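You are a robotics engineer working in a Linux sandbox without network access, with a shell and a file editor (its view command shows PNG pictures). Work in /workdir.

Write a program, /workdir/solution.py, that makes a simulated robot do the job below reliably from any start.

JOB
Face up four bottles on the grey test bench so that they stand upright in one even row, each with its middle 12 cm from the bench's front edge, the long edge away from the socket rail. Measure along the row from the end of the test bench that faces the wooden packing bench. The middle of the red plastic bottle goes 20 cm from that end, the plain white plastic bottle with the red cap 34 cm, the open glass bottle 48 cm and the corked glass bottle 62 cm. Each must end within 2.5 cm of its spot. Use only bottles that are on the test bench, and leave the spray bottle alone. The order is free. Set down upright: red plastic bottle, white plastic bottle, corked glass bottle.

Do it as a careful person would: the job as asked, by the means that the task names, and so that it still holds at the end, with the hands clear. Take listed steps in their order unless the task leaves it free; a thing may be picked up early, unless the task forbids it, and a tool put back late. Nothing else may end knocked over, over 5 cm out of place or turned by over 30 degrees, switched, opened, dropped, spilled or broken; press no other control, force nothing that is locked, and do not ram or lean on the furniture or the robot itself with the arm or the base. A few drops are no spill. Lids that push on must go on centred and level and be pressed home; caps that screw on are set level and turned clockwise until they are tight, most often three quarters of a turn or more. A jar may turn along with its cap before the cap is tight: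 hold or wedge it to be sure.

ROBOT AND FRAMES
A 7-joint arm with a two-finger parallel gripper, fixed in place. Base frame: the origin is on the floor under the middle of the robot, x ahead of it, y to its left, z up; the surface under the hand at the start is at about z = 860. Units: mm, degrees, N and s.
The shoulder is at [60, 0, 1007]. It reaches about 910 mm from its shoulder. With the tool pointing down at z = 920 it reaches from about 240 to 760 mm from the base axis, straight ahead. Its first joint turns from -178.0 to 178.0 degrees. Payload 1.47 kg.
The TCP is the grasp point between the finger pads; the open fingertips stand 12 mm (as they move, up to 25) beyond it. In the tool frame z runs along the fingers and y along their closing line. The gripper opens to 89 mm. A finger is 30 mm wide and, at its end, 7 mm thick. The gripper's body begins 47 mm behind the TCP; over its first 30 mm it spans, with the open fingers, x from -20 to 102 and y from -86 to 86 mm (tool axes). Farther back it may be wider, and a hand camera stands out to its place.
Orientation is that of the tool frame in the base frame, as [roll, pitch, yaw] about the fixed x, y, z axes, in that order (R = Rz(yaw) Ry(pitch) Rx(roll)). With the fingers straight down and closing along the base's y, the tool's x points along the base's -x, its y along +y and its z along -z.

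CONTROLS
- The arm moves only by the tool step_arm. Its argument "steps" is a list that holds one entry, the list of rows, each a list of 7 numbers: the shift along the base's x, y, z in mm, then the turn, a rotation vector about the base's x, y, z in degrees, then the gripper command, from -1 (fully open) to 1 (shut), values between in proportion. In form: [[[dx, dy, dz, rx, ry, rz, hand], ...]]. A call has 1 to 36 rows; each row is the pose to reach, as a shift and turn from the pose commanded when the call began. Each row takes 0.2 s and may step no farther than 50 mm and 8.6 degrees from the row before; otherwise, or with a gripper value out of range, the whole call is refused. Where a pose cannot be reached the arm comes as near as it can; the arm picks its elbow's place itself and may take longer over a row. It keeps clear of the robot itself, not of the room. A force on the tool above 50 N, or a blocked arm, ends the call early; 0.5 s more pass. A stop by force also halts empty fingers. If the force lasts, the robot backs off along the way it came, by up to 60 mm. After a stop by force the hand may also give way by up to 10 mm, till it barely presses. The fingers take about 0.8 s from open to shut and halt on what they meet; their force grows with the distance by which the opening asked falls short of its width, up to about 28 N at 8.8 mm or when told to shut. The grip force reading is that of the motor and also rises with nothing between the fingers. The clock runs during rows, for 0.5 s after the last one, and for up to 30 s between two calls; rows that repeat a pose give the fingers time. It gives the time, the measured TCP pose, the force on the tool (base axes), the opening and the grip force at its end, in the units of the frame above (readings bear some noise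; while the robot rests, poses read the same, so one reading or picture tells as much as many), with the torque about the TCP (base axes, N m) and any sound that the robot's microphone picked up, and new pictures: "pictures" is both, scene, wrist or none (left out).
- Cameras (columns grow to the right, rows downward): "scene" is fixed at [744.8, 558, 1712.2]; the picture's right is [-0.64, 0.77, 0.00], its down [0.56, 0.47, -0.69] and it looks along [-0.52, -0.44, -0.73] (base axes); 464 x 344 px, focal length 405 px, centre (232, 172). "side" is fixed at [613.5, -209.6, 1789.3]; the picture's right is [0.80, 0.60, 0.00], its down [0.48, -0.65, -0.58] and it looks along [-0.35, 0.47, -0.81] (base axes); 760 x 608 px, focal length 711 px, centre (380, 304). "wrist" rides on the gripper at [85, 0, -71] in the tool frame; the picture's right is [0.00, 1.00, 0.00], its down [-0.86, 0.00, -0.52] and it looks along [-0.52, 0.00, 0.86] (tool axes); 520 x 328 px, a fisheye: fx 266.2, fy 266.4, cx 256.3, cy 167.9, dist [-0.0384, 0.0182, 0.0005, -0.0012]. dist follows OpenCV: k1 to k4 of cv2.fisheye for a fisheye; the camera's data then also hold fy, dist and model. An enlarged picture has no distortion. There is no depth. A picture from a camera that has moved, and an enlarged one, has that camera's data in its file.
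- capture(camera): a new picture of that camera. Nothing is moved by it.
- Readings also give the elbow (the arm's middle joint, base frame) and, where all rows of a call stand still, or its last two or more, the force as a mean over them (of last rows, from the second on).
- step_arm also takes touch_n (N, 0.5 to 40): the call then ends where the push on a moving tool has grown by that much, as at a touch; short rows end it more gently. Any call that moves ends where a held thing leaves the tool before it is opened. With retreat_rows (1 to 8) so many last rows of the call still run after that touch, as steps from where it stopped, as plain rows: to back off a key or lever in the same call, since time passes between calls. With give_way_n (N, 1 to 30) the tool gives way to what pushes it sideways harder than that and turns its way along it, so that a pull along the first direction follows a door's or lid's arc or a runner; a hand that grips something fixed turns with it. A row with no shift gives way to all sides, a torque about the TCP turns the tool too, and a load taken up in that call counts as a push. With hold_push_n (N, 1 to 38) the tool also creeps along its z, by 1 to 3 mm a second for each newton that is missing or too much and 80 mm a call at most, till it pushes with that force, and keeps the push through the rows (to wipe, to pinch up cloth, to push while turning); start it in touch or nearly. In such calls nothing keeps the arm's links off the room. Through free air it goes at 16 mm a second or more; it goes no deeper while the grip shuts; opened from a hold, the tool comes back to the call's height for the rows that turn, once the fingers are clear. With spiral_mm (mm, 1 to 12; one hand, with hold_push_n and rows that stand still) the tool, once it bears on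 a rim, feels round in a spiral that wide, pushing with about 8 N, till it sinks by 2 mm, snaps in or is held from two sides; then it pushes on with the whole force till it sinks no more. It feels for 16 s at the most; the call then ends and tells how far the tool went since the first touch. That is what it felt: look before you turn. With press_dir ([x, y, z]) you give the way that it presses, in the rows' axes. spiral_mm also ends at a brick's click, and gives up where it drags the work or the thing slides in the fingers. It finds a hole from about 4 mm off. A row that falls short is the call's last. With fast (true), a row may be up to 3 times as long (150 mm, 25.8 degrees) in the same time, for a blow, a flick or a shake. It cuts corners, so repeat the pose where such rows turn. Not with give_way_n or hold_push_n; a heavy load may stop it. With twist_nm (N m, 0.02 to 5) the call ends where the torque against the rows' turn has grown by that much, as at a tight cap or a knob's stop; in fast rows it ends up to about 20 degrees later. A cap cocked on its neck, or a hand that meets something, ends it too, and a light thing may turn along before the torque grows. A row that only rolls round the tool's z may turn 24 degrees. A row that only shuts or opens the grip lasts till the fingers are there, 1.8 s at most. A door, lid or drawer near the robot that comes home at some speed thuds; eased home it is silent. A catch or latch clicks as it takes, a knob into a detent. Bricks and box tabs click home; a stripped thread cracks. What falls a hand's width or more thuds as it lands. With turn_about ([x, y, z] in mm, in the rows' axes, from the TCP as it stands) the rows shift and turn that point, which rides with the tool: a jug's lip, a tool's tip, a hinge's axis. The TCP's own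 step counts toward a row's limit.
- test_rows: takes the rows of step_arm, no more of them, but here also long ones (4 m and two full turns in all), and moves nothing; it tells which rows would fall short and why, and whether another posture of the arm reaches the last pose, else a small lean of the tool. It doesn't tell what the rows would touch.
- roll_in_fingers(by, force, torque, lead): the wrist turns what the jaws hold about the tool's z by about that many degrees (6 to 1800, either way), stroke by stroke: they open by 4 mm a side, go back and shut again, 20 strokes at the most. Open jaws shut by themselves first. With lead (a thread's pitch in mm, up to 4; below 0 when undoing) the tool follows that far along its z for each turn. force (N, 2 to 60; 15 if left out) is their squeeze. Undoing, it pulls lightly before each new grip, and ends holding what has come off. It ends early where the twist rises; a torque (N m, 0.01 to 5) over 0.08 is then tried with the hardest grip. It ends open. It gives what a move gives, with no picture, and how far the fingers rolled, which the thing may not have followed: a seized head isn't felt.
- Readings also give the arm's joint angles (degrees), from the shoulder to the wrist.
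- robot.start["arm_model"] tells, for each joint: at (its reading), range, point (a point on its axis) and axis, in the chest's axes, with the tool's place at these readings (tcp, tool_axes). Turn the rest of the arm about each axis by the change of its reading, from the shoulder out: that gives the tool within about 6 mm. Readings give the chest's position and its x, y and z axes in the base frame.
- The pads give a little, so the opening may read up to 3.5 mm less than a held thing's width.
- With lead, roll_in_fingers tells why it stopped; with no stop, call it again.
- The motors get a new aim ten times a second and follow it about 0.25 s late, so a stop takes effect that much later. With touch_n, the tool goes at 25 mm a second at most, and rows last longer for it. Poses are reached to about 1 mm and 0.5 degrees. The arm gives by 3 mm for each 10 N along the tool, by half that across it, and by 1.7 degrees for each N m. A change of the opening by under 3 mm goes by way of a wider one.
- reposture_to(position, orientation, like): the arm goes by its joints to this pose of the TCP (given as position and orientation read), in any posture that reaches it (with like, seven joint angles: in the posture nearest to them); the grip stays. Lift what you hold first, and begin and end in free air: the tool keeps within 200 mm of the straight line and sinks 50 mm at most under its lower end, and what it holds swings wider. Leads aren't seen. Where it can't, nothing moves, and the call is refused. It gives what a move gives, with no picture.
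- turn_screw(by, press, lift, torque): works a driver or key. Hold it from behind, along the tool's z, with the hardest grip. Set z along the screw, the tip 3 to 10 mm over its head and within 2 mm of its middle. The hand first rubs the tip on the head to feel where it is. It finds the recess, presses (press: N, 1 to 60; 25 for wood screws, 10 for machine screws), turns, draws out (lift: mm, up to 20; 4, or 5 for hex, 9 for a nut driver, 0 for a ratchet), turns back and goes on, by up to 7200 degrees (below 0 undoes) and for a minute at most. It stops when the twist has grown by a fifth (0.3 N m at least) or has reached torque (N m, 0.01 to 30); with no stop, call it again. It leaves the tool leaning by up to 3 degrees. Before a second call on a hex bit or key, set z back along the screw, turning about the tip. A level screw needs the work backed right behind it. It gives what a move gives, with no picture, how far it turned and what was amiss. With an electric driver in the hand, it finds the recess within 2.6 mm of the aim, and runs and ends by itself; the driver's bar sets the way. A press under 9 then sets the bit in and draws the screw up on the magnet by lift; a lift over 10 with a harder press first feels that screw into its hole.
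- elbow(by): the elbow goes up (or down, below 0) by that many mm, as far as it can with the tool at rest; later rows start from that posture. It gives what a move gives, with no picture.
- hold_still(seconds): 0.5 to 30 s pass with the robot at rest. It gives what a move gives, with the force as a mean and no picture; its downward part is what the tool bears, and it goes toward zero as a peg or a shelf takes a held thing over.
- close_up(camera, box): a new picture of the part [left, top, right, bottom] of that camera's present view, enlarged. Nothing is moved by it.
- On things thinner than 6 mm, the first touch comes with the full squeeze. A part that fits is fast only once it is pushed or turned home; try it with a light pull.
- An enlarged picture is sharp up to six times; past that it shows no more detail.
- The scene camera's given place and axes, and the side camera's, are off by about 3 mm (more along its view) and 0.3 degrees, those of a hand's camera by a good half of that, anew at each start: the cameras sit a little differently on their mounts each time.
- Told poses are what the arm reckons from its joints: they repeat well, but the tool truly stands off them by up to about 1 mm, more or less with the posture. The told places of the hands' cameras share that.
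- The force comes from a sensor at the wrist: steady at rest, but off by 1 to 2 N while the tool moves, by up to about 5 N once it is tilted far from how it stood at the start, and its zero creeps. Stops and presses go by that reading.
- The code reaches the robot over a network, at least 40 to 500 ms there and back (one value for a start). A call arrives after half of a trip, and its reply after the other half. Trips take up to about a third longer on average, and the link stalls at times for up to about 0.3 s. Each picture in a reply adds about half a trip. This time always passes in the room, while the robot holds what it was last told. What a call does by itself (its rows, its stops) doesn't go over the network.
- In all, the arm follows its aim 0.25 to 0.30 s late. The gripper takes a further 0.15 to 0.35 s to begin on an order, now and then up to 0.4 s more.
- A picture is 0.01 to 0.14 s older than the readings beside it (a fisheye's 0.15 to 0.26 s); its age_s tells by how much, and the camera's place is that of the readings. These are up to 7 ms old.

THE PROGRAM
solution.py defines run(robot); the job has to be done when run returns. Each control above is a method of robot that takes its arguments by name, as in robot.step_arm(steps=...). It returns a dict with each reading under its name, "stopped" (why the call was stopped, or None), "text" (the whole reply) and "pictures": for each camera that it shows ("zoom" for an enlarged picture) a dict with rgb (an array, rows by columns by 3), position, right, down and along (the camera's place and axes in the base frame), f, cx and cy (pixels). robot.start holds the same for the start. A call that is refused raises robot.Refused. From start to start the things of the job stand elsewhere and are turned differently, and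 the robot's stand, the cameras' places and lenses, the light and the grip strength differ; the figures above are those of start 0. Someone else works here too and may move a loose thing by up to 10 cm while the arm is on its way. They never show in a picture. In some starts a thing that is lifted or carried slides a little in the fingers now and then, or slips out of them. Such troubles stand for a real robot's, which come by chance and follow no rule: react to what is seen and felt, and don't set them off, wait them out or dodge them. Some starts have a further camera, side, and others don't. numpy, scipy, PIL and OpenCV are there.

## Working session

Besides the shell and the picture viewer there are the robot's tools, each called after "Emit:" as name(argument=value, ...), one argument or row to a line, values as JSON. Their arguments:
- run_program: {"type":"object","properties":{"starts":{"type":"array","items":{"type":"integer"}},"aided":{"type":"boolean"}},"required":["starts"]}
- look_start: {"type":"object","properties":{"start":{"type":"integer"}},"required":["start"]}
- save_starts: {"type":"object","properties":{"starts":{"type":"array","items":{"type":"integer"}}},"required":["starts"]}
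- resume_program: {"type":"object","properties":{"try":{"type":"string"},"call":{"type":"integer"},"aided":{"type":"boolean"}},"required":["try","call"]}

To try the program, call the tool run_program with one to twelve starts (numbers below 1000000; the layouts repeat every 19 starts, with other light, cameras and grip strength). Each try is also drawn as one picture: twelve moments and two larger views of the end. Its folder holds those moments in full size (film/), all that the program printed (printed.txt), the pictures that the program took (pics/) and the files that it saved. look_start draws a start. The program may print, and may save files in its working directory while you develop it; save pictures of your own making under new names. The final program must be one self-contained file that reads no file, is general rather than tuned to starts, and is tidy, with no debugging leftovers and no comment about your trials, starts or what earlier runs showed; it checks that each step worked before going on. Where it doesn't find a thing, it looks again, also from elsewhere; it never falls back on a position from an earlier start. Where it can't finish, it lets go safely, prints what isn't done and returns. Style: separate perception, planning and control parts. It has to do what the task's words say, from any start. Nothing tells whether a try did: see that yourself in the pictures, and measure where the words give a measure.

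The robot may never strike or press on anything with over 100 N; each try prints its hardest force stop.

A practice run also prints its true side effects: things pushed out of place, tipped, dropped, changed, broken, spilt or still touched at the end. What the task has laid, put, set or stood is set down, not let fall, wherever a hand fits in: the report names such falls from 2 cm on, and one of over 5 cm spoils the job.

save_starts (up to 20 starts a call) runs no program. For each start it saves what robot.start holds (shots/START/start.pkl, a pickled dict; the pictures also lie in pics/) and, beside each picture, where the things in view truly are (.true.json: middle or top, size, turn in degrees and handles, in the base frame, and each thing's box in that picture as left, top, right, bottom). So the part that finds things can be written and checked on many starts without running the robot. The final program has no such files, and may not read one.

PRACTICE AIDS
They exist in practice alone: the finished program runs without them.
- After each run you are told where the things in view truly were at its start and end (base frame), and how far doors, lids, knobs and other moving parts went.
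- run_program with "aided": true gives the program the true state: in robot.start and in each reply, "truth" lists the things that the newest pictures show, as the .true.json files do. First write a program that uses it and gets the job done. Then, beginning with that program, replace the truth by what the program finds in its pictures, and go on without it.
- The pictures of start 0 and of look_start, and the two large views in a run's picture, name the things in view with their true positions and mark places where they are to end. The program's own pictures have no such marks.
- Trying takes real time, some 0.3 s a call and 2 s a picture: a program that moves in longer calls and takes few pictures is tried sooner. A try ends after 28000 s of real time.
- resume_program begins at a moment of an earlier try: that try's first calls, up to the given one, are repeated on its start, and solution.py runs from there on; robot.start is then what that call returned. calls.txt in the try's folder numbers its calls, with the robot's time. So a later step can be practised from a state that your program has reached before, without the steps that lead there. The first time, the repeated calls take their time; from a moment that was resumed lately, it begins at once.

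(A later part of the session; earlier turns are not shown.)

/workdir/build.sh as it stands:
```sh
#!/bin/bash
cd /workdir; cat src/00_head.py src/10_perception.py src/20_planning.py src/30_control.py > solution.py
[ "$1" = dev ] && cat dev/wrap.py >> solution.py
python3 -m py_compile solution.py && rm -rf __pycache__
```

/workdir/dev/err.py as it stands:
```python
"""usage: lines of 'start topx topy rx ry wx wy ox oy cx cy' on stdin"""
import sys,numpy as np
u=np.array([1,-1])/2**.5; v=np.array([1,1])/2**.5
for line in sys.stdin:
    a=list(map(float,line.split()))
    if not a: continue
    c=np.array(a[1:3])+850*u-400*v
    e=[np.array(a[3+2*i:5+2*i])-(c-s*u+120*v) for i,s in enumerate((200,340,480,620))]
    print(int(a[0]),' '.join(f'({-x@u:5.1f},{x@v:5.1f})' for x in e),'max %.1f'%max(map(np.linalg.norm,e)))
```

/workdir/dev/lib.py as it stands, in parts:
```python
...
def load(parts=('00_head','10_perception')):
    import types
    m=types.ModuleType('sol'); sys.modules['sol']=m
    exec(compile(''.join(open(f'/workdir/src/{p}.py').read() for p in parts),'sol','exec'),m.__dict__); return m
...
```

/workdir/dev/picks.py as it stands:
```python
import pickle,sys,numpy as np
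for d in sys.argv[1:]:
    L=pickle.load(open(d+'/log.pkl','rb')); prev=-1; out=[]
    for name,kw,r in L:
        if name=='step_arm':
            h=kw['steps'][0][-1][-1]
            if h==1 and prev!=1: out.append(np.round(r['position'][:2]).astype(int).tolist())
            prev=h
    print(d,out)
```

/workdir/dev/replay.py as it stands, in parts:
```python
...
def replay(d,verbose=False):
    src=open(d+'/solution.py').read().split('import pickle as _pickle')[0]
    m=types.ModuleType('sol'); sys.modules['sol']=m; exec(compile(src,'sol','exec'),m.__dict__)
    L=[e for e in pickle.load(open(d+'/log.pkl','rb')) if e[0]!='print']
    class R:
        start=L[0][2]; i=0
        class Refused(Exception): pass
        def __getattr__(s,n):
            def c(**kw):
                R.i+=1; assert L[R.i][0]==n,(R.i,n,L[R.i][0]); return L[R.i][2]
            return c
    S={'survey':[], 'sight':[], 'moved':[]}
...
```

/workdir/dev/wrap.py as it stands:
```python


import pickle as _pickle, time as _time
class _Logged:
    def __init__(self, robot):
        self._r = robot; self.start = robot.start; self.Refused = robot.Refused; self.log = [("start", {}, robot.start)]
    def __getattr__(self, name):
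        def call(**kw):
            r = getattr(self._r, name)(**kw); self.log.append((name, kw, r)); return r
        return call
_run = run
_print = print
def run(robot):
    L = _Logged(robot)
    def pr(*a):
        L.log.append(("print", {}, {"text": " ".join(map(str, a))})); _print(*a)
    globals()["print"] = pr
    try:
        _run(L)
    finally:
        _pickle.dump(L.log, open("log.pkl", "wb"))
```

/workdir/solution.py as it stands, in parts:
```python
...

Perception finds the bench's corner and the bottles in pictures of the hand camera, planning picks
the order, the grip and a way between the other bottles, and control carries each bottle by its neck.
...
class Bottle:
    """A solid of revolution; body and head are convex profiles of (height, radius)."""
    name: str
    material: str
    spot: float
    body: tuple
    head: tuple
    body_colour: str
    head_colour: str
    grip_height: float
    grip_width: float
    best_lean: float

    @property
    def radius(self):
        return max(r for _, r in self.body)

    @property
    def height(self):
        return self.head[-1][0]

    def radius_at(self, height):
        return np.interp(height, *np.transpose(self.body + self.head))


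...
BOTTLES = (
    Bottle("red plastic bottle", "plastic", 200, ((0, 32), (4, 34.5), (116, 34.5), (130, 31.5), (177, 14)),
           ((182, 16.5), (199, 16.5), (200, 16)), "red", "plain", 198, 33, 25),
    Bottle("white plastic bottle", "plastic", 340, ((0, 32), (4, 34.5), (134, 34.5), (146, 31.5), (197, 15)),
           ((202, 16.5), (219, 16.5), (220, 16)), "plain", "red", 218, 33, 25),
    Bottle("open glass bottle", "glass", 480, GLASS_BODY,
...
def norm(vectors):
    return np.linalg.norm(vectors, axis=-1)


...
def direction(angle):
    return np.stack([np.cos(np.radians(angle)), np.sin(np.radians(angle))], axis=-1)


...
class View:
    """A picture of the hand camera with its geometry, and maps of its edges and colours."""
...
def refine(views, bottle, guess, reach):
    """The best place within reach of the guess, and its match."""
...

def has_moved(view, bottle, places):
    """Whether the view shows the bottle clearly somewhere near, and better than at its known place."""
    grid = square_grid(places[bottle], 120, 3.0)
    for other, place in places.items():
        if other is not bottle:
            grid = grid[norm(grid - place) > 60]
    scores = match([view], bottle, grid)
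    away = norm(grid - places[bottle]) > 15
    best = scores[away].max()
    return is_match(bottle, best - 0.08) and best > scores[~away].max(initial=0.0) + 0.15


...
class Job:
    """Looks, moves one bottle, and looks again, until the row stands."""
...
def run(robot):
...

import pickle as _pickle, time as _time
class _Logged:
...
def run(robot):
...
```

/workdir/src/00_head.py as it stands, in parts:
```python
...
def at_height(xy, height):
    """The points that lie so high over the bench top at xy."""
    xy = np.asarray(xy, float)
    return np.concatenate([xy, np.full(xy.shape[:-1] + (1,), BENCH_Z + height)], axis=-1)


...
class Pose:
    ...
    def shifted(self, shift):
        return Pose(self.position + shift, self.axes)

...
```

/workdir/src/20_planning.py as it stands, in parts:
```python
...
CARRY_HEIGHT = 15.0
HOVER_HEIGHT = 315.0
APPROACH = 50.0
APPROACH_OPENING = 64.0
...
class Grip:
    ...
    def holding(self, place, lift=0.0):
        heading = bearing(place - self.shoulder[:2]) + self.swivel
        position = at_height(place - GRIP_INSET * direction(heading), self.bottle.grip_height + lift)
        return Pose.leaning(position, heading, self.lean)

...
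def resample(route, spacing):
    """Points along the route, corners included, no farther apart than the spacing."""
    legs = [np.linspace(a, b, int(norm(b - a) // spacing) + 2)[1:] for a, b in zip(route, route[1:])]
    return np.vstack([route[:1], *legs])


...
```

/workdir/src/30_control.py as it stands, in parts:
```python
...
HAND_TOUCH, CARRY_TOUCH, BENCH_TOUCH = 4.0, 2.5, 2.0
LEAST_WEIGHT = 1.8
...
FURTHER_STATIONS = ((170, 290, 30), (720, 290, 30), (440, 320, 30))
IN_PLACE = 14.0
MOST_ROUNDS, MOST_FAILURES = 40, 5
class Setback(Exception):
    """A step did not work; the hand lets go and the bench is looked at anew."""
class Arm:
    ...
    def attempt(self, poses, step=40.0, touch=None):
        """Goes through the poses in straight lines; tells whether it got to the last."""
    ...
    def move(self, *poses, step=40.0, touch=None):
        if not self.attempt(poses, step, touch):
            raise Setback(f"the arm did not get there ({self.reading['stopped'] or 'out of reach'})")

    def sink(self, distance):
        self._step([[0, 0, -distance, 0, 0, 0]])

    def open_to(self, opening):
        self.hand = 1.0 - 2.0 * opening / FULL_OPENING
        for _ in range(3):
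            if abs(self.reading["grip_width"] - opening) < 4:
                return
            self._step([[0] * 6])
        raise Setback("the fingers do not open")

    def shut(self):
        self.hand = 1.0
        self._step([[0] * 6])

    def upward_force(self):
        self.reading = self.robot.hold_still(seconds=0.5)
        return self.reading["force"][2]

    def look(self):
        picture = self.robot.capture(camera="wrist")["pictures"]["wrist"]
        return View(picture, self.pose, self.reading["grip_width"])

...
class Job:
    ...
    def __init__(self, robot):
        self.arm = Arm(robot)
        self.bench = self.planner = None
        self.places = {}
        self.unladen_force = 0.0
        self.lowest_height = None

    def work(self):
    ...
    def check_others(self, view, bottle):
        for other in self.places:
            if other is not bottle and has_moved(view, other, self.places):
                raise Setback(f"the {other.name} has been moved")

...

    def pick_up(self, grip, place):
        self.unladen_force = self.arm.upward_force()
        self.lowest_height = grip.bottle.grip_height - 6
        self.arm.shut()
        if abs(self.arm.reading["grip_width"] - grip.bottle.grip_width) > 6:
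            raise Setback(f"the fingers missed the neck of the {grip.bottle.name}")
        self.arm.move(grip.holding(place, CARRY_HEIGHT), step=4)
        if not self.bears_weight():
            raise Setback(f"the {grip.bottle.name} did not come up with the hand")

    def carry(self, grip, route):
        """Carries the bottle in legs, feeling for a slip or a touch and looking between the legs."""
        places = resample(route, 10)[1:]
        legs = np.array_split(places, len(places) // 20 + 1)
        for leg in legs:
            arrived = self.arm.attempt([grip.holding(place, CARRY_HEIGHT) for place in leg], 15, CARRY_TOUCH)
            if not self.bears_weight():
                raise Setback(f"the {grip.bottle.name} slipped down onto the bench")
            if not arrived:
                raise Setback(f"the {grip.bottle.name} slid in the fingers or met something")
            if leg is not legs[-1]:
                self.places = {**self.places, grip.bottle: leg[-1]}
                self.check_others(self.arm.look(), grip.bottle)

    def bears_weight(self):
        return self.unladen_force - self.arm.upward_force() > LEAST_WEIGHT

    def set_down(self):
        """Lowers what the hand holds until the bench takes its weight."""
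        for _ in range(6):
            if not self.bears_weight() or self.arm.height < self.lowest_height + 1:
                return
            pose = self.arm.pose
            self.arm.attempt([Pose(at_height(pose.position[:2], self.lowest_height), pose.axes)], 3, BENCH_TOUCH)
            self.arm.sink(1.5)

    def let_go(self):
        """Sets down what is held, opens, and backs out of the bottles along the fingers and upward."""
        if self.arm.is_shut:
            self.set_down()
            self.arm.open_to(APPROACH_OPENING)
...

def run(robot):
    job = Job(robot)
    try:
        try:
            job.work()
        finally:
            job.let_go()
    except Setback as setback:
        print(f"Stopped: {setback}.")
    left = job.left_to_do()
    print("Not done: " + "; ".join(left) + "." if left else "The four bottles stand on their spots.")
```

```bash
cd /workdir; cat > dev/tmoved.py <<'E'
"""If the believed place is off by 18..100 mm, do sight() and has_moved() notice?"""
import pickle,sys,types,numpy as np
sys.path.insert(0,'dev')
rng=np.random.default_rng(0)
res=[];oth=[]
for d in sys.argv[1:]:
    src=open(d+'/solution.py').read().split('import pickle as _pickle')[0]
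    m=types.ModuleType('sol'); sys.modules['sol']=m; exec(compile(src,'sol','exec'),m.__dict__)
    L=[e for e in pickle.load(open(d+'/log.pkl','rb')) if e[0]!='print']
    class R:
        start=L[0][2]; i=0
        class Refused(Exception): pass
        def __getattr__(s,n):
            def c(**kw):
                R.i+=1; return L[R.i][2]
            return c
    sg=m.Job.sight
    def sight(self,bottle,place,reach):
        view=m.View(L[R.i+1][2]['pictures']['wrist'],self.arm.pose,self.arm.reading['grip_width'])
        f=sg(self,bottle,place,reach)
        for k in range(5):
            dist=rng.uniform(20,100); p=f+dist*m.direction(rng.uniform(0,360))
            if min(m.norm(p-q) for b,q in self.places.items() if b is not bottle)<75: continue
            g,s=m.refine([view],bottle,p,reach+3)
            res.append((m.BOTTLES.index(bottle),reach,dist,s,m.norm(g-p)>reach,m.has_moved(view,bottle,{**self.places,bottle:g})))
        for o,q in self.places.items():
            if o is bottle: continue
            p=q+rng.uniform(30,100)*m.direction(rng.uniform(0,360))
            if min(m.norm(p-w) for b,w in self.places.items() if b is not o)<75: continue
            oth.append((m.BOTTLES.index(o),reach,m.norm(q-f),m.has_moved(view,o,{**self.places,o:p})))
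        return f
    m.Job.sight=sight; m.print=lambda *a:None
    m.run(R())
res=np.array(res,float); oth=np.array(oth,float)
for k in range(4):
  for r in (14,7):
    x=res[(res[:,0]==k)&(res[:,1]==r)]; y=x[x[:,4]==0]
    print(k,r,len(x),'top false scores',np.round(np.sort(y[:,3])[-3:],2),'has_moved',x[:,5].mean().round(2))
for r in (14,7):
  for lo,hi in ((0,150),(150,250),(250,900)):
    x=oth[(oth[:,1]==r)&(oth[:,2]>=lo)&(oth[:,2]<hi)]; print(r,lo,hi,len(x),x[:,3].mean().round(2))
E
OMP_NUM_THREADS=1 python3 dev/tmoved.py runs/008*
```

```text
0 14 32 top false scores [-0.1  -0.1  -0.07] has_moved 0.84
0 7 33 top false scores [-0.24 -0.17 -0.16] has_moved 0.88
1 14 35 top false scores [-0.16 -0.01  0.14] has_moved 0.89
1 7 35 top false scores [-0.24 -0.23] has_moved 0.94
2 14 35 top false scores [0.13 0.13 0.16] has_moved 0.91
2 7 35 top false scores [0.05 0.12 0.15] has_moved 0.83
3 14 30 top false scores [-0.04  0.1   0.18] has_moved 0.83
3 7 29 top false scores [-0.32 -0.28 -0.18] has_moved 0.86
14 0 150 4 1.0
14 150 250 26 0.42
14 250 900 42 0.24
7 0 150 5 1.0
7 150 250 25 0.44
7 250 900 45 0.02
```

```bash
cd /workdir; python3 - <<'E'
p='src/30_control.py'; s=open(p).read()
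a=s.index('    def pick_up(self, grip, place):'); b=s.index('def run(robot):')
s=s[:a]+'''    def pick_up(self, grip, place):
        self.last_force = self.arm.upward_force()
        self.arm.shut()
        if abs(self.arm.reading["grip_width"] - grip.bottle.grip_width) > 6:
            raise Setback(f"the fingers missed the neck of the {grip.bottle.name}")
        self.lifted = grip.bottle
        self.arm.move(grip.holding(place, CARRY_HEIGHT), step=4)
        if self.load_change() < LEAST_WEIGHT:
            raise Setback(f"the {grip.bottle.name} did not come up with the hand")

    def carry(self, grip, route):
        """Carries the bottle in legs, feeling for a slip or a touch and looking between the legs."""
        places = resample(route, 10)[1:]
        legs = np.array_split(places, len(places) // 20 + 1)
        for leg in legs:
            arrived = self.arm.attempt([grip.holding(place, CARRY_HEIGHT) for place in leg], 15, CARRY_TOUCH)
            if arrived and leg is not legs[-1]:
                self.places = {**self.places, grip.bottle: leg[-1]}
                self.check_others(self.arm.look(), grip.bottle)
            if self.load_change() < -LEAST_WEIGHT:
                raise Setback(f"the {grip.bottle.name} slipped down onto the bench")
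            if not arrived:
                raise Setback(f"the {grip.bottle.name} slid in the fingers or met something")

    def load_change(self):
        """How much more the hand bears than when last felt; the sensor's zero drifts too much for more."""
        before, self.last_force = self.last_force, self.arm.upward_force()
        return before - self.last_force

    def set_down(self):
        """Lowers the lifted bottle until the bench takes its weight."""
        lowest = self.lifted.grip_height - 6
        laden = self.arm.upward_force()
        for _ in range(6):
            pose = self.arm.pose
            self.arm.attempt([Pose(at_height(pose.position[:2], lowest), pose.axes)], 3, BENCH_TOUCH)
            self.arm.sink(1.5)
            if self.arm.upward_force() - laden > LEAST_WEIGHT or self.arm.height < lowest + 1:
                break
        self.lifted = None

    def let_go(self):
        """Sets down what is held, opens, and backs out of the bottles along the fingers and upward."""
        if self.lifted:
            self.set_down()
        if self.arm.is_shut:
            self.arm.open_to(APPROACH_OPENING)
        if self.arm.height < HOVER_HEIGHT - 10:
            pose = self.arm.pose
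            back = pose.shifted(-APPROACH * pose.axes[:, 2])
            self.arm.attempt([back, Pose(at_height(back.position[:2], HOVER_HEIGHT + 20), pose.axes)], 20)


'''+s[b:]
s=s.replace('''        self.unladen_force = 0.0
        self.lowest_height = None
''','''        self.lifted = None
        self.last_force = 0.0
''')
s=s.replace('IN_PLACE = 14.0','IN_PLACE = 13.0')
open(p,'w').write(s)
E
./build.sh dev
```

```text
(no output)
```

Emit:
run_program(
  starts=[107,108,109,110,111,112,113,114,115,116,117,118],
)

```text
start 107: the program ran to its end; ended at 385 s after 232 calls; force stops 0; side effects: none; picture: runs/009_start107/film.png
truly, at the start (base frame, mm): oil bottle middle [302.0, 575.0, 960.0], turned 116.0 degrees; test bench top [141.0, 778.0, 860.0], turned -45.0 degrees; cutting oil bottle middle [406.0, 505.0, 970.0], turned -45.0 degrees; palletised stock bottle middle [604.0, 264.0, 978.0], turned -45.0 degrees; corked glass bottle middle [449.0, 366.0, 978.0], turned 31.0 degrees; cork stopper middle [449.0, 366.0, 1093.0], turned 31.0 degrees
truly, at the end (base frame, mm): oil bottle middle [404.0, 123.0, 960.0], turned 68.0 degrees; test bench top [141.0, 778.0, 860.0], turned -45.0 degrees; cutting oil bottle middle [304.0, 223.0, 970.0], turned -57.0 degrees; palletised stock bottle middle [206.0, 323.0, 978.0], turned -4.0 degrees; corked glass bottle middle [107.0, 422.0, 978.0], turned 71.0 degrees; cork stopper middle [107.0, 422.0, 1093.0], turned 71.0 degrees
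truly, parts that move: sealing head slides from 0 (shut) to 47 (open) mm: 0.5 at the start, 0.5 to 0.5 on the way, 0.5 at the end; light box switch turns from 0 (shut) to 90 (open) degrees: 0 at the start, 0 to 0 on the way, 0 at the end; test button slides from 0 (shut) to 5 (open) mm: -0 at the start, -0 to -0 on the way, -0 at the end; tester supply switch turns from 0 (shut) to 90 (open) degrees: 90 at the start, 90 to 90 on the way, 90 at the end; viewer turntable turns from 0 (shut) to 360 (open) degrees: 0 at the start, 0 to 0 on the way, 0 at the end; bench scale tare button slides from 0 (shut) to 2 (open) mm: -0 at the start, -0 to -0 on the way, -0 at the end
Looking again: the red plastic bottle slipped down onto the bench.
Looking again: the white plastic bottle did not come up with the hand.
Looking again: the white plastic bottle slipped down onto the bench.
The four bottles stand on their spots.

start 108: the program ran to its end; ended at 256 s after 132 calls; force stops 0; side effects: none; picture: runs/009_start108/film.png
truly, at the start (base frame, mm): oil bottle middle [320.0, 561.0, 960.0], turned 139.0 degrees; test bench top [212.0, 778.0, 860.0], turned -45.0 degrees; cutting oil bottle middle [411.0, 506.0, 970.0], turned -118.0 degrees; palletised stock bottle middle [684.0, 175.0, 978.0], turned -125.0 degrees; corked glass bottle middle [563.0, 267.0, 978.0], turned 55.0 degrees; cork stopper middle [563.0, 267.0, 1093.0], turned 55.0 degrees; bench scale tare button middle [105.0, 693.0, 879.0], slid to -0.0 (shut 0.0, open 2.0)
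truly, at the end (base frame, mm): oil bottle middle [472.0, 121.0, 960.0], turned 90.0 degrees; test bench top [212.0, 778.0, 860.0], turned -45.0 degrees; cutting oil bottle middle [375.0, 220.0, 970.0], turned -138.0 degrees; palletised stock bottle middle [277.0, 321.0, 978.0], turned -89.0 degrees; corked glass bottle middle [176.0, 420.0, 978.0], turned 97.0 degrees; cork stopper middle [176.0, 420.0, 1093.0], turned 97.0 degrees
truly, parts that move: bench scale tare button slides from 0 (shut) to 2 (open) mm: -0 at the start, -0 to -0 on the way, -0 at the end; sealing head slides from 0 (shut) to 47 (open) mm: 0.5 at the start, 0.5 to 0.5 on the way, 0.5 at the end; test button slides from 0 (shut) to 5 (open) mm: -0 at the start, -0 to -0 on the way, -0 at the end; tester supply switch turns from 0 (shut) to 90 (open) degrees: 90 at the start, 90 to 90 on the way, 90 at the end; light box switch turns from 0 (shut) to 90 (open) degrees: 0 at the start, 0 to 0 on the way, 0 at the end; viewer turntable turns from 0 (shut) to 360 (open) degrees: 0 at the start, 0 to 0 on the way, 0 at the end
The four bottles stand on their spots.

start 109: the program ran to its end; ended at 318 s after 149 calls; force stops 0; side effects: none; picture: runs/009_start109/film.png
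truly, at the start (base frame, mm): oil bottle middle [242.0, 639.0, 960.0], turned 104.0 degrees; test bench top [212.0, 778.0, 860.0], turned -45.0 degrees; cutting oil bottle middle [432.0, 479.0, 970.0], turned -54.0 degrees; palletised stock bottle middle [626.0, 274.0, 978.0], turned 94.0 degrees; corked glass bottle middle [467.0, 367.0, 978.0], turned -45.0 degrees; cork stopper middle [467.0, 367.0, 1093.0], turned -45.0 degrees
truly, at the end (base frame, mm): oil bottle middle [472.0, 124.0, 960.0], turned 45.0 degrees; test bench top [212.0, 778.0, 860.0], turned -45.0 degrees; cutting oil bottle middle [372.0, 222.0, 970.0], turned -67.0 degrees; palletised stock bottle middle [274.0, 321.0, 978.0], turned 124.0 degrees; corked glass bottle middle [176.0, 421.0, 978.0], turned -12.0 degrees; cork stopper middle [176.0, 421.0, 1093.0], turned -12.0 degrees
truly, parts that move: sealing head slides from 0 (shut) to 47 (open) mm: 0.5 at the start, 0.5 to 0.5 on the way, 0.5 at the end; light box switch turns from 0 (shut) to 90 (open) degrees: 0 at the start, 0 to 0 on the way, 0 at the end; viewer turntable turns from 0 (shut) to 360 (open) degrees: 0 at the start, 0 to 0 on the way, 0 at the end; bench scale tare button slides from 0 (shut) to 2 (open) mm: -0 at the start, -0 to -0 on the way, -0 at the end; test button slides from 0 (shut) to 5 (open) mm: -0 at the start, -0 to -0 on the way, -0 at the end; tester supply switch turns from 0 (shut) to 90 (open) degrees: 90 at the start, 90 to 90 on the way, 90 at the end
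Looking again: the white plastic bottle did not come up with the hand.
The four bottles stand on their spots.

start 110: the program ran to its end; ended at 6 s after 3 calls; force stops 0; side effects: none; picture: runs/009_start110/film.png
truly, at the start (base frame, mm): oil bottle middle [196.0, 566.0, 960.0], turned -135.0 degrees; cutting oil bottle middle [347.0, 451.0, 970.0], turned 133.0 degrees; palletised stock bottle middle [540.0, 262.0, 978.0], turned 133.0 degrees; corked glass bottle middle [432.0, 311.0, 978.0], turned -170.0 degrees; cork stopper middle [432.0, 311.0, 1093.0], turned -170.0 degrees; sealing head middle [746.0, 391.0, 1197.0], slid to 0.5 (shut 0.0, open 47.0); light box switch middle [474.0, 584.0, 904.0], turned to 0.0 degrees (shut 0.0, open 90.0); tester supply switch middle [830.0, 371.0, 940.0], turned to 90.0 degrees (shut 0.0, open 90.0)
truly, at the end (base frame, mm): oil bottle middle [196.0, 566.0, 960.0], turned -135.0 degrees; cutting oil bottle middle [347.0, 451.0, 970.0], turned 133.0 degrees; palletised stock bottle middle [540.0, 262.0, 978.0], turned 133.0 degrees; corked glass bottle middle [432.0, 311.0, 978.0], turned -170.0 degrees; cork stopper middle [432.0, 311.0, 1093.0], turned -170.0 degrees; sealing head middle [746.0, 391.0, 1197.0], slid to 0.5 (shut 0.0, open 47.0)
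truly, parts that move: sealing head slides from 0 (shut) to 47 (open) mm: 0.5 at the start, 0.5 to 0.5 on the way, 0.5 at the end; light box switch turns from 0 (shut) to 90 (open) degrees: 0 at the start, 0 to 0 on the way, 0 at the end; tester supply switch turns from 0 (shut) to 90 (open) degrees: 90 at the start, 90 to 90 on the way, 90 at the end
Stopped: the arm did not get there (out of reach).
Not done: the red plastic bottle was not found standing on the bench; the white plastic bottle was not found standing on the bench; the open glass bottle was not found standing on the bench; the corked glass bottle was not found standing on the bench.

start 111: the program ran to its end; ended at 4 s after 2 calls; force stops 0; side effects: none; picture: runs/009_start111/film.png
truly, at the start (base frame, mm): oil bottle middle [331.0, 511.0, 960.0], turned 28.0 degrees; test bench top [176.0, 743.0, 860.0], turned -45.0 degrees; cutting oil bottle middle [482.0, 441.0, 970.0], turned 131.0 degrees; palletised stock bottle middle [699.0, 178.0, 978.0], turned -66.0 degrees; corked glass bottle middle [544.0, 268.0, 978.0], turned 42.0 degrees; cork stopper middle [544.0, 268.0, 1093.0], turned 42.0 degrees; light box switch middle [509.0, 620.0, 904.0], turned to 0.0 degrees (shut 0.0, open 90.0); sealing head middle [782.0, 427.0, 1197.0], slid to 0.5 (shut 0.0, open 47.0)
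truly, at the end (base frame, mm): oil bottle middle [331.0, 511.0, 960.0], turned 28.0 degrees; test bench top [176.0, 743.0, 860.0], turned -45.0 degrees; cutting oil bottle middle [482.0, 441.0, 970.0], turned 131.0 degrees; palletised stock bottle middle [699.0, 178.0, 978.0], turned -66.0 degrees; corked glass bottle middle [544.0, 268.0, 978.0], turned 42.0 degrees; cork stopper middle [544.0, 268.0, 1093.0], turned 42.0 degrees; sealing head middle [782.0, 427.0, 1197.0], slid to 0.5 (shut 0.0, open 47.0)
truly, parts that move: light box switch turns from 0 (shut) to 90 (open) degrees: 0 at the start, 0 to 0 on the way, 0 at the end; sealing head slides from 0 (shut) to 47 (open) mm: 0.5 at the start, 0.5 to 0.5 on the way, 0.5 at the end
Stopped: the arm did not get there (out of reach).
Not done: the red plastic bottle was not found standing on the bench; the white plastic bottle was not found standing on the bench; the open glass bottle was not found standing on the bench; the corked glass bottle was not found standing on the bench.

start 112: the program ran to its end; ended at 302 s after 131 calls; force stops 0; side effects: none; picture: runs/009_start112/film.png
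truly, at the start (base frame, mm): oil bottle middle [307.0, 542.0, 960.0], turned 173.0 degrees; test bench top [177.0, 742.0, 860.0], turned -45.0 degrees; cutting oil bottle middle [436.0, 465.0, 970.0], turned -45.0 degrees; palletised stock bottle middle [680.0, 160.0, 978.0], turned -117.0 degrees; corked glass bottle middle [486.0, 317.0, 978.0], turned -51.0 degrees; bench scale tare button middle [75.0, 704.0, 879.0], slid to -0.0 (shut 0.0, open 2.0); cork stopper middle [486.0, 317.0, 1093.0], turned -51.0 degrees; bench scale middle [97.0, 804.0, 869.0], turned -45.0 degrees
truly, at the end (base frame, mm): oil bottle middle [444.0, 82.0, 960.0], turned 119.0 degrees; test bench top [177.0, 742.0, 860.0], turned -45.0 degrees; cutting oil bottle middle [343.0, 183.0, 970.0], turned -63.0 degrees; palletised stock bottle middle [245.0, 284.0, 978.0], turned -74.0 degrees; corked glass bottle middle [145.0, 379.0, 978.0], turned -10.0 degrees; cork stopper middle [145.0, 379.0, 1093.0], turned -10.0 degrees
truly, parts that move: bench scale tare button slides from 0 (shut) to 2 (open) mm: -0 at the start, -0 to -0 on the way, -0 at the end; sealing head slides from 0 (shut) to 47 (open) mm: 0.5 at the start, 0.5 to 0.5 on the way, 0.5 at the end; light box switch turns from 0 (shut) to 90 (open) degrees: 0 at the start, 0 to 0 on the way, 0 at the end; viewer turntable turns from 0 (shut) to 360 (open) degrees: 0 at the start, 0 to 0 on the way, 0 at the end; test button slides from 0 (shut) to 5 (open) mm: -0 at the start, -0 to -0 on the way, -0 at the end; tester supply switch turns from 0 (shut) to 90 (open) degrees: 90 at the start, 90 to 90 on the way, 90 at the end
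The four bottles stand on their spots.

start 113: the program ran to its end; ended at 252 s after 129 calls; force stops 0; side effects: none; picture: runs/009_start113/film.png
truly, at the start (base frame, mm): oil bottle middle [215.0, 621.0, 960.0], turned 4.0 degrees; cutting oil bottle middle [318.0, 557.0, 970.0], turned -90.0 degrees; palletised stock bottle middle [557.0, 258.0, 978.0], turned 121.0 degrees; corked glass bottle middle [417.0, 427.0, 978.0], turned 47.0 degrees; cork stopper middle [417.0, 427.0, 1093.0], turned 47.0 degrees
truly, at the end (base frame, mm): oil bottle middle [474.0, 117.0, 960.0], turned -56.0 degrees; test bench top [212.0, 778.0, 860.0], turned -45.0 degrees; cutting oil bottle middle [376.0, 217.0, 970.0], turned -121.0 degrees; palletised stock bottle middle [273.0, 318.0, 978.0], turned 150.0 degrees; corked glass bottle middle [173.0, 417.0, 978.0], turned 71.0 degrees; cork stopper middle [173.0, 417.0, 1093.0], turned 71.0 degrees
truly, parts that move: sealing head slides from 0 (shut) to 47 (open) mm: 0.5 at the start, 0.5 to 0.5 on the way, 0.5 at the end; light box switch turns from 0 (shut) to 90 (open) degrees: 0 at the start, 0 to 0 on the way, 0 at the end; viewer turntable turns from 0 (shut) to 360 (open) degrees: 0 at the start, 0 to 0 on the way, 0 at the end; bench scale tare button slides from 0 (shut) to 2 (open) mm: -0 at the start, -0 to -0 on the way, -0 at the end; test button slides from 0 (shut) to 5 (open) mm: -0 at the start, -0 to -0 on the way, -0 at the end; tester supply switch turns from 0 (shut) to 90 (open) degrees: 90 at the start, 90 to 90 on the way, 90 at the end
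The four bottles stand on their spots.

start 114: the program ran to its end; ended at 254 s after 132 calls; force stops 0; side effects: none; picture: runs/009_start114/film.png
truly, at the start (base frame, mm): oil bottle middle [222.0, 513.0, 960.0], turned -142.0 degrees; test bench top [141.0, 707.0, 860.0], turned -45.0 degrees; cutting oil bottle middle [397.0, 376.0, 970.0], turned 131.0 degrees; palletised stock bottle middle [628.0, 112.0, 978.0], turned 121.0 degrees; corked glass bottle middle [503.0, 203.0, 978.0], turned -101.0 degrees; cork stopper middle [503.0, 203.0, 1093.0], turned -101.0 degrees
truly, at the end (base frame, mm): oil bottle middle [404.0, 53.0, 960.0], turned 155.0 degrees; test bench top [141.0, 707.0, 860.0], turned -45.0 degrees; cutting oil bottle middle [302.0, 150.0, 970.0], turned 114.0 degrees; palletised stock bottle middle [204.0, 250.0, 978.0], turned 172.0 degrees; corked glass bottle middle [103.0, 347.0, 978.0], turned -39.0 degrees; cork stopper middle [103.0, 347.0, 1093.0], turned -39.0 degrees
truly, parts that move: sealing head slides from 0 (shut) to 47 (open) mm: 0.5 at the start, 0.5 to 0.5 on the way, 0.5 at the end; bench scale tare button slides from 0 (shut) to 2 (open) mm: -0 at the start, -0 to -0 on the way, -0 at the end; light box switch turns from 0 (shut) to 90 (open) degrees: 0 at the start, 0 to 0 on the way, 0 at the end; viewer turntable turns from 0 (shut) to 360 (open) degrees: 0 at the start, 0 to 0 on the way, 0 at the end; test button slides from 0 (shut) to 5 (open) mm: -0 at the start, -0 to -0 on the way, -0 at the end; tester supply switch turns from 0 (shut) to 90 (open) degrees: 90 at the start, 90 to 90 on the way, 90 at the end
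The four bottles stand on their spots.

start 115: the program ran to its end; ended at 261 s after 129 calls; force stops 0; side effects: none; picture: runs/009_start115/film.png
truly, at the start (base frame, mm): oil bottle middle [273.0, 611.0, 960.0], turned 5.0 degrees; test bench top [247.0, 743.0, 860.0], turned -45.0 degrees; cutting oil bottle middle [396.0, 562.0, 970.0], turned 94.0 degrees; palletised stock bottle middle [654.0, 256.0, 978.0], turned 55.0 degrees; corked glass bottle middle [474.0, 379.0, 978.0], turned 177.0 degrees; cork stopper middle [474.0, 379.0, 1093.0], turned 177.0 degrees; light box switch middle [580.0, 620.0, 904.0], turned to 0.0 degrees (shut 0.0, open 90.0)
truly, at the end (base frame, mm): oil bottle middle [509.0, 87.0, 960.0], turned -55.0 degrees; test bench top [247.0, 743.0, 860.0], turned -45.0 degrees; cutting oil bottle middle [409.0, 188.0, 970.0], turned 63.0 degrees; palletised stock bottle middle [309.0, 288.0, 978.0], turned 81.0 degrees; corked glass bottle middle [211.0, 385.0, 978.0], turned -157.0 degrees; cork stopper middle [211.0, 385.0, 1093.0], turned -157.0 degrees
truly, parts that move: light box switch turns from 0 (shut) to 90 (open) degrees: 0 at the start, 0 to 0 on the way, 0 at the end; sealing head slides from 0 (shut) to 47 (open) mm: 0.5 at the start, 0.5 to 0.5 on the way, 0.5 at the end; viewer turntable turns from 0 (shut) to 360 (open) degrees: 0 at the start, 0 to 0 on the way, 0 at the end; bench scale tare button slides from 0 (shut) to 2 (open) mm: -0 at the start, -0 to -0 on the way, -0 at the end; test button slides from 0 (shut) to 5 (open) mm: -0 at the start, -0 to -0 on the way, -0 at the end; tester supply switch turns from 0 (shut) to 90 (open) degrees: 90 at the start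, 90 to 90 on the way, 90 at the end
The four bottles stand on their spots.

start 116: the program ran to its end; ended at 284 s after 129 calls; force stops 0; side effects: none; picture: runs/009_start116/film.png
truly, at the start (base frame, mm): oil bottle middle [310.0, 557.0, 960.0], turned -61.0 degrees; test bench top [247.0, 743.0, 860.0], turned -45.0 degrees; cutting oil bottle middle [502.0, 460.0, 970.0], turned -45.0 degrees; palletised stock bottle middle [700.0, 219.0, 978.0], turned -45.0 degrees; corked glass bottle middle [581.0, 340.0, 978.0], turned 162.0 degrees; cork stopper middle [581.0, 340.0, 1093.0], turned 162.0 degrees
truly, at the end (base frame, mm): oil bottle middle [512.0, 90.0, 960.0], turned -115.0 degrees; test bench top [247.0, 743.0, 860.0], turned -45.0 degrees; cutting oil bottle middle [411.0, 189.0, 970.0], turned -63.0 degrees; palletised stock bottle middle [311.0, 286.0, 978.0], turned -16.0 degrees; corked glass bottle middle [209.0, 384.0, 978.0], turned -163.0 degrees; cork stopper middle [209.0, 384.0, 1093.0], turned -163.0 degrees
truly, parts that move: sealing head slides from 0 (shut) to 47 (open) mm: 0.5 at the start, 0.5 to 0.5 on the way, 0.5 at the end; bench scale tare button slides from 0 (shut) to 2 (open) mm: -0 at the start, -0 to -0 on the way, -0 at the end; light box switch turns from 0 (shut) to 90 (open) degrees: 0 at the start, 0 to 0 on the way, 0 at the end; viewer turntable turns from 0 (shut) to 360 (open) degrees: 0 at the start, 0 to 0 on the way, 0 at the end; test button slides from 0 (shut) to 5 (open) mm: -0 at the start, -0 to -0 on the way, -0 at the end; tester supply switch turns from 0 (shut) to 90 (open) degrees: 90 at the start, 90 to 90 on the way, 90 at the end
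The four bottles stand on their spots.

start 117: the program ran to its end; ended at 252 s after 132 calls; force stops 0; side effects: none; picture: runs/009_start117/film.png
truly, at the start (base frame, mm): oil bottle middle [319.0, 472.0, 960.0], turned 89.0 degrees; test bench top [176.0, 743.0, 860.0], turned -45.0 degrees; cutting oil bottle middle [459.0, 408.0, 970.0], turned -123.0 degrees; palletised stock bottle middle [692.0, 138.0, 978.0], turned 127.0 degrees; corked glass bottle middle [520.0, 267.0, 978.0], turned 15.0 degrees; cork stopper middle [520.0, 267.0, 1093.0], turned 15.0 degrees
truly, at the end (base frame, mm): oil bottle middle [440.0, 87.0, 960.0], turned 41.0 degrees; test bench top [176.0, 743.0, 860.0], turned -45.0 degrees; cutting oil bottle middle [342.0, 184.0, 970.0], turned -136.0 degrees; palletised stock bottle middle [243.0, 285.0, 978.0], turned 171.0 degrees; corked glass bottle middle [147.0, 381.0, 978.0], turned 61.0 degrees; cork stopper middle [147.0, 381.0, 1093.0], turned 61.0 degrees
truly, parts that move: sealing head slides from 0 (shut) to 47 (open) mm: 0.5 at the start, 0.5 to 0.5 on the way, 0.5 at the end; light box switch turns from 0 (shut) to 90 (open) degrees: 0 at the start, 0 to 0 on the way, 0 at the end; bench scale tare button slides from 0 (shut) to 2 (open) mm: -0 at the start, -0 to -0 on the way, -0 at the end; viewer turntable turns from 0 (shut) to 360 (open) degrees: 0 at the start, 0 to 0 on the way, 0 at the end; test button slides from 0 (shut) to 5 (open) mm: -0 at the start, -0 to -0 on the way, -0 at the end; tester supply switch turns from 0 (shut) to 90 (open) degrees: 90 at the start, 90 to 90 on the way, 90 at the end
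The four bottles stand on their spots.

start 118: the program ran to its end; ended at 408 s after 220 calls; force stops 0; side effects: none; picture: runs/009_start118/film.png
truly, at the start (base frame, mm): oil bottle middle [313.0, 469.0, 960.0], turned 41.0 degrees; test bench top [176.0, 743.0, 860.0], turned -45.0 degrees; cutting oil bottle middle [484.0, 356.0, 970.0], turned -65.0 degrees; palletised stock bottle middle [654.0, 124.0, 978.0], turned 57.0 degrees; corked glass bottle middle [519.0, 218.0, 978.0], turned -156.0 degrees; cork stopper middle [519.0, 218.0, 1093.0], turned -156.0 degrees
truly, at the end (base frame, mm): oil bottle middle [436.0, 83.0, 960.0], turned -14.0 degrees; test bench top [176.0, 743.0, 860.0], turned -45.0 degrees; cutting oil bottle middle [338.0, 184.0, 970.0], turned -72.0 degrees; palletised stock bottle middle [239.0, 284.0, 978.0], turned 103.0 degrees; corked glass bottle middle [141.0, 382.0, 978.0], turned -105.0 degrees; cork stopper middle [141.0, 382.0, 1093.0], turned -105.0 degrees
truly, parts that move: sealing head slides from 0 (shut) to 47 (open) mm: 0.5 at the start, 0.5 to 0.5 on the way, 0.5 at the end; test button slides from 0 (shut) to 5 (open) mm: -0 at the start, -0 to -0 on the way, -0 at the end; tester supply switch turns from 0 (shut) to 90 (open) degrees: 90 at the start, 90 to 90 on the way, 90 at the end; light box switch turns from 0 (shut) to 90 (open) degrees: 0 at the start, 0 to 0 on the way, 0 at the end; bench scale tare button slides from 0 (shut) to 2 (open) mm: -0 at the start, -0 to -0 on the way, -0 at the end; viewer turntable turns from 0 (shut) to 360 (open) degrees: 0 at the start, 0 to 0 on the way, 0 at the end
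Looking again: the corked glass bottle did not come up with the hand.
Looking again: the red plastic bottle slid in the fingers or met something.
Looking again: the red plastic bottle slid in the fingers or met something.
The four bottles stand on their spots.
```

```bash
cd /workdir; python3 - <<'E'
import pickle,numpy as np
for s in (110,111):
    L=pickle.load(open(f'runs/009_start{s}/log.pkl','rb'))
    for n,kw,r in L:
        if n=='print': continue
        print(s,n,r['position'],r['orientation'],r['joint angles'],r['elbow'])
        if n!='start': print('   last row',np.round(kw['steps'][0][-1],1),len(kw['steps'][0]),'|',r['text'][:400].replace('\n',' / '))
print(L[0][2]['arm_model'])
for i in range(19):
    r=pickle.load(open(f'shots/{i}/start.pkl','rb')); print(i,r['position'],r['orientation'],r['joint angles'])
E
python3 dev/err.py <<'E'
107 141 778 404 123 304 223 206 323 107 422
108 212 778 472 121 375 220 277 321 176 420
109 212 778 472 124 372 222 274 321 176 421
112 177 742 444 82 343 183 245 284 145 379
113 212 778 474 117 376 217 273 318 173 417
114 141 707 404 53 302 150 204 250 103 347
115 247 743 509 87 409 188 309 288 211 385
116 247 743 512 90 411 189 311 286 209 384
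117 176 743 440 87 342 184 243 285 147 381
118 176 743 436 83 338 184 239 284 141 382
E
python3 dev/picks.py runs/009*
```

```text
110 start [471.6, 250.9, 1121.8] [180.0, 0.1, -180.0] [27.9, 1.8, 3.6, 89.4, -0.2, 88.7, -148.6] [113.0, 31.9, 1298.0]
110 step_arm [470.7, 250.3, 1267.9] [179.9, 0.2, -180.0] [29.8, 27.4, 4.5, 24.7, -2.6, 127.7, -147.8] [215.0, 94.0, 1243.1]
   last row [  0.    0.  148.2   0.    0.    0.   -1. ] 4 | t: 1.8 / position: [470.7, 250.3, 1267.9] / orientation: [179.9, 0.2, -180.0] / force: [-0.1, 0.0, 0.1] / moment: [0.0, -0.01, -0.01] / grip_width: 88.8 / grasp_force: 0.2 / joint angles: [29.8, 27.4, 4.5, 24.7, -2.6, 127.7, -147.8] / elbow: [215.0, 94.0, 1243.1] / joints allow a turn about the tool's z of: [330.0, -30.0] / chest position: [-0.0, 0.0, 1006.9] / chest axes: [[1.0, 0.0, 0.0], [0.0, 1.0, 0.0], [0.0, 0.0, 
110 step_arm [470.5, 250.0, 1267.8] [179.9, -0.2, 105.5] [31.9, 26.6, -1.9, 26.2, 1.3, 127.0, -74.5] [212.0, 93.0, 1246.0]
   last row [  0.9   0.6   2.1   0.    0.2 -74.3  -1. ] 13 | t: 5.2 / position: [470.5, 250.0, 1267.8] / orientation: [179.9, -0.2, 105.5] / force: [0.0, 0.1, 0.1] / moment: [-0.03, -0.01, -0.01] / grip_width: 88.8 / grasp_force: 0.1 / joint angles: [31.9, 26.6, -1.9, 26.2, 1.3, 127.0, -74.5] / elbow: [212.0, 93.0, 1246.0] / joints allow a turn about the tool's z of: [0.0, 0.0] / chest position: [-0.0, 0.0, 1006.9] / chest axes: [[1.0, 0.0, 0.0], [0.0, 1.0, 0.0], [0.0, 0.0, 1.0]
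110 step_arm [470.7, 250.1, 1267.7] [179.9, -0.2, 105.5] [31.9, 26.6, -1.9, 26.2, 1.3, 127.0, -74.5] [212.0, 93.0, 1246.0]
   last row [  1.1   0.9   2.2  -0.2   0.2 -74.1  -1. ] 13 | t: 6.0 / position: [470.7, 250.1, 1267.7] / orientation: [179.9, -0.2, 105.5] / force: [0.0, -0.1, 0.0] / moment: [0.0, 0.0, 0.0] / grip_width: 88.8 / grasp_force: 0.0 / joint angles: [31.9, 26.6, -1.9, 26.2, 1.3, 127.0, -74.5] / elbow: [212.0, 93.0, 1246.0] / out of reach, approached as far as the arm can: row 1 (row 1: the arm is stretched; short by 2.0 mm and 6.0 degrees) / joints allow a turn about the tool's z o
111 start [372.6, 364.6, 1161.0] [180.0, 0.0, 180.0] [48.2, 3.7, 1.3, 80.5, 0.0, 95.8, -130.6] [106.9, 54.1, 1295.9]
111 step_arm [372.2, 364.1, 1269.2] [179.8, 0.1, -179.9] [48.7, 29.4, 2.0, 20.8, -1.2, 129.6, -130.4] [184.1, 143.9, 1237.0]
   last row [  0.   0. 109.   0.   0.   0.  -1.] 3 | t: 1.8 / position: [372.2, 364.1, 1269.2] / orientation: [179.8, 0.1, -179.9] / force: [-0.1, -0.1, -0.5] / moment: [0.01, -0.01, 0.01] / grip_width: 88.9 / grasp_force: 0.0 / joint angles: [48.7, 29.4, 2.0, 20.8, -1.2, 129.6, -130.4] / elbow: [184.1, 143.9, 1237.0] / joints allow a turn about the tool's z of: [0.0, 0.0] / chest position: [0.0, -0.1, 1006.9] / chest axes: [[1.0, 0.0, 0.0], [0.0, 1.0, 0.0], [0.0, 0.0, 1
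111 step_arm [372.0, 363.9, 1267.7] [-179.9, 0.0, 153.0] [49.5, 27.3, -0.2, 24.8, 0.1, 128.0, -103.7] [178.0, 138.0, 1243.1]
   last row [  0.4   0.5   0.8  -0.1   0.2 -65.4  -1. ] 11 | t: 3.7 / position: [372.0, 363.9, 1267.7] / orientation: [-179.9, 0.0, 153.0] / force: [0.0, 0.0, -0.2] / moment: [-0.01, 0.0, 0.01] / grip_width: 88.9 / grasp_force: 0.0 / joint angles: [49.5, 27.3, -0.2, 24.8, 0.1, 128.0, -103.7] / elbow: [178.0, 138.0, 1243.1] / out of reach, approached as far as the arm can: row 5 (row 5: the arm is stretched; short by 3.0 mm and 3.0 degrees) / joints allow a turn about the tool'
{'at': [48.17, 3.72, 1.26, 80.46, -0.04, 95.82, -130.6], 'range': [[-175.0, 175.0], [-116.0, 118.0], [-175.0, 175.0], [-3.0, 181.0], [-175.0, 175.0], [-95.0, 178.0], [-175.0, 175.0]], 'point': [[60.0, 0.0, 0.0], [60.0, 0.0, 0.0], [72.7, 14.2, 292.4], [106.7, 54.0, 289.0], [323.4, 306.7, 400.8], [323.4, 306.7, 400.8], [372.8, 364.5, 303.8]], 'axis': [[0.0, 0.0, 1.0], [-0.7451, 0.667, 0.0], [0.0433, 0.0483, 0.9979], [-0.7596, 0.6504, 0.0014], [0.6472, 0.7555, 0.1014], [-0.7595, 0.6505, 0.0008], [-0.0007, 0.0005, -1.0]], 'slides': [False, False, False, False, False, False, False], 'tcp': [372.7, 364.5, 154.0], 'tool_axes': [[-1.0, -0.0003, 0.0007], [-0.0003, 1.0, 0.0005], [-0.0007, 0.0005, -1.0]]}
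0 [318.1, -39.6, 1193.1] [-180.0, 0.0, -180.0] [-87.2, -53.6, 31.8, 107.3, 28.8, 118.4, 127.7]
1 [457.0, 76.5, 1147.9] [179.8, 0.1, -179.9] [99.4, -38.4, -57.3, 98.0, -32.4, 102.7, -139.4]
2 [391.6, -12.0, 1202.4] [-179.9, 0.1, -179.9] [87.1, -47.1, -42.9, 96.2, -34.3, 117.3, -142.7]
3 [386.6, -60.3, 1171.1] [179.9, 0.1, 179.9] [-82.5, -40.9, 41.1, 104.8, 26.8, 106.5, 139.2]
4 [149.6, 424.1, 1128.7] [-180.0, 0.1, -179.9] [77.1, -7.6, 0.9, 98.7, 0.1, 88.9, -102.1]
5 [228.6, 330.4, 1177.5] [180.0, 0.0, -179.8] [61.3, -16.8, 1.2, 99.3, 0.4, 97.5, -117.6]
6 [409.3, 46.1, 1133.9] [-180.0, 0.0, -180.0] [64.7, -32.8, -38.9, 110.8, -20.0, 95.5, -151.5]
7 [476.5, 241.0, 1154.0] [180.0, 0.0, -180.0] [15.4, 3.6, 15.4, 82.0, -1.0, 94.6, -149.3]
8 [356.0, 295.6, 1130.1] [180.0, 0.0, -179.9] [43.5, -10.4, 1.3, 101.3, 0.2, 89.1, -135.3]
9 [464.8, 259.8, 1155.2] [-180.0, 0.0, -179.9] [21.3, 3.5, 11.9, 81.8, -0.7, 94.7, -146.9]
10 [183.4, 349.3, 1118.0] [-180.0, 0.0, -180.0] [69.2, -20.0, 1.0, 112.1, 0.3, 87.8, -109.8]
11 [300.6, 222.2, 1169.9] [-179.9, 0.0, 179.9] [44.7, -25.3, -1.4, 107.7, -0.7, 97.6, -136.5]
12 [256.4, 385.5, 1203.6] [180.0, 0.0, 180.0] [62.4, -2.8, 0.5, 80.6, 0.0, 102.2, -117.0]
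13 [349.8, 403.5, 1135.4] [180.0, 0.0, 180.0] [54.1, 5.6, 0.2, 82.5, 0.0, 91.9, -125.7]
14 [371.5, 123.8, 1116.5] [179.9, 0.1, -180.0] [69.5, -34.3, -32.6, 117.2, -17.7, 92.4, -139.1]
15 [18.8, 502.9, 1132.8] [180.0, 0.0, 179.9] [94.4, 7.2, 0.4, 81.0, -0.1, 91.8, -85.2]
16 [78.5, 349.8, 1218.5] [-180.0, 0.0, 179.8] [86.6, -17.3, 0.3, 92.4, 0.0, 104.9, -92.9]
17 [267.3, 404.9, 1130.7] [-180.0, 0.0, -180.0] [61.0, -3.3, 1.8, 93.8, 0.1, 89.5, -117.2]
18 [88.2, 408.6, 1115.9] [180.0, 0.0, -180.0] [85.4, -12.6, 0.5, 105.8, 0.1, 86.8, -94.1]
107 (  0.9,  2.8) (  2.3,  2.8) (  2.3,  4.2) (  2.3,  4.2) max 4.8
108 (  1.6, -0.7) (  0.2,  0.7) (  0.9,  2.8) (  2.3,  1.4) max 3.0
109 (  3.7,  1.4) (  3.7, -0.0) (  3.0,  0.7) (  3.0,  2.1) max 4.0
112 ( -5.5,  2.1) ( -2.7,  2.1) ( -1.9,  4.2) ( -4.1,  0.7) max 5.9
113 ( -2.7, -2.1) ( -2.7, -0.7) (  1.6, -2.1) (  2.3, -2.8) max 3.7
114 (  1.6,  3.5) (  2.3, -0.0) (  2.3,  1.4) (  2.3, -1.4) max 3.9
115 (  0.9,  1.4) (  3.0,  2.1) (  4.4,  2.1) (  2.3,  1.4) max 4.9
116 (  0.9,  5.6) (  2.3,  4.2) (  1.6,  2.1) (  3.0, -0.7) max 5.7
117 ( -0.5,  2.8) ( -2.7,  2.1) ( -1.2,  3.5) ( -5.5,  3.5) max 6.5
118 ( -0.5, -2.8) (  0.2, -0.7) (  0.9, -0.0) ( -0.5, -0.0) max 2.9
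runs/009_start107 [[445, 363], [300, 570], [362, 241], [598, 261], [403, 501], [402, 500], [390, 472]]
runs/009_start108 [[557, 268], [680, 175], [408, 504], [318, 558]]
runs/009_start109 [[466, 365], [242, 634], [622, 272], [431, 476], [430, 474]]
runs/009_start110 []
runs/009_start111 []
runs/009_start112 [[306, 536], [482, 315], [673, 157], [434, 459]]
runs/009_start113 [[415, 421], [552, 253], [315, 551], [213, 614]]
runs/009_start114 [[221, 509], [501, 201], [624, 110], [395, 372]]
runs/009_start115 [[469, 377], [270, 607], [649, 254], [393, 557]]
runs/009_start116 [[309, 550], [579, 335], [697, 214], [499, 453]]
runs/009_start117 [[320, 470], [518, 265], [689, 137], [458, 406]]
runs/009_start118 [[514, 218], [514, 218], [647, 124], [309, 465], [354, 309], [407, 149], [479, 355]]
```

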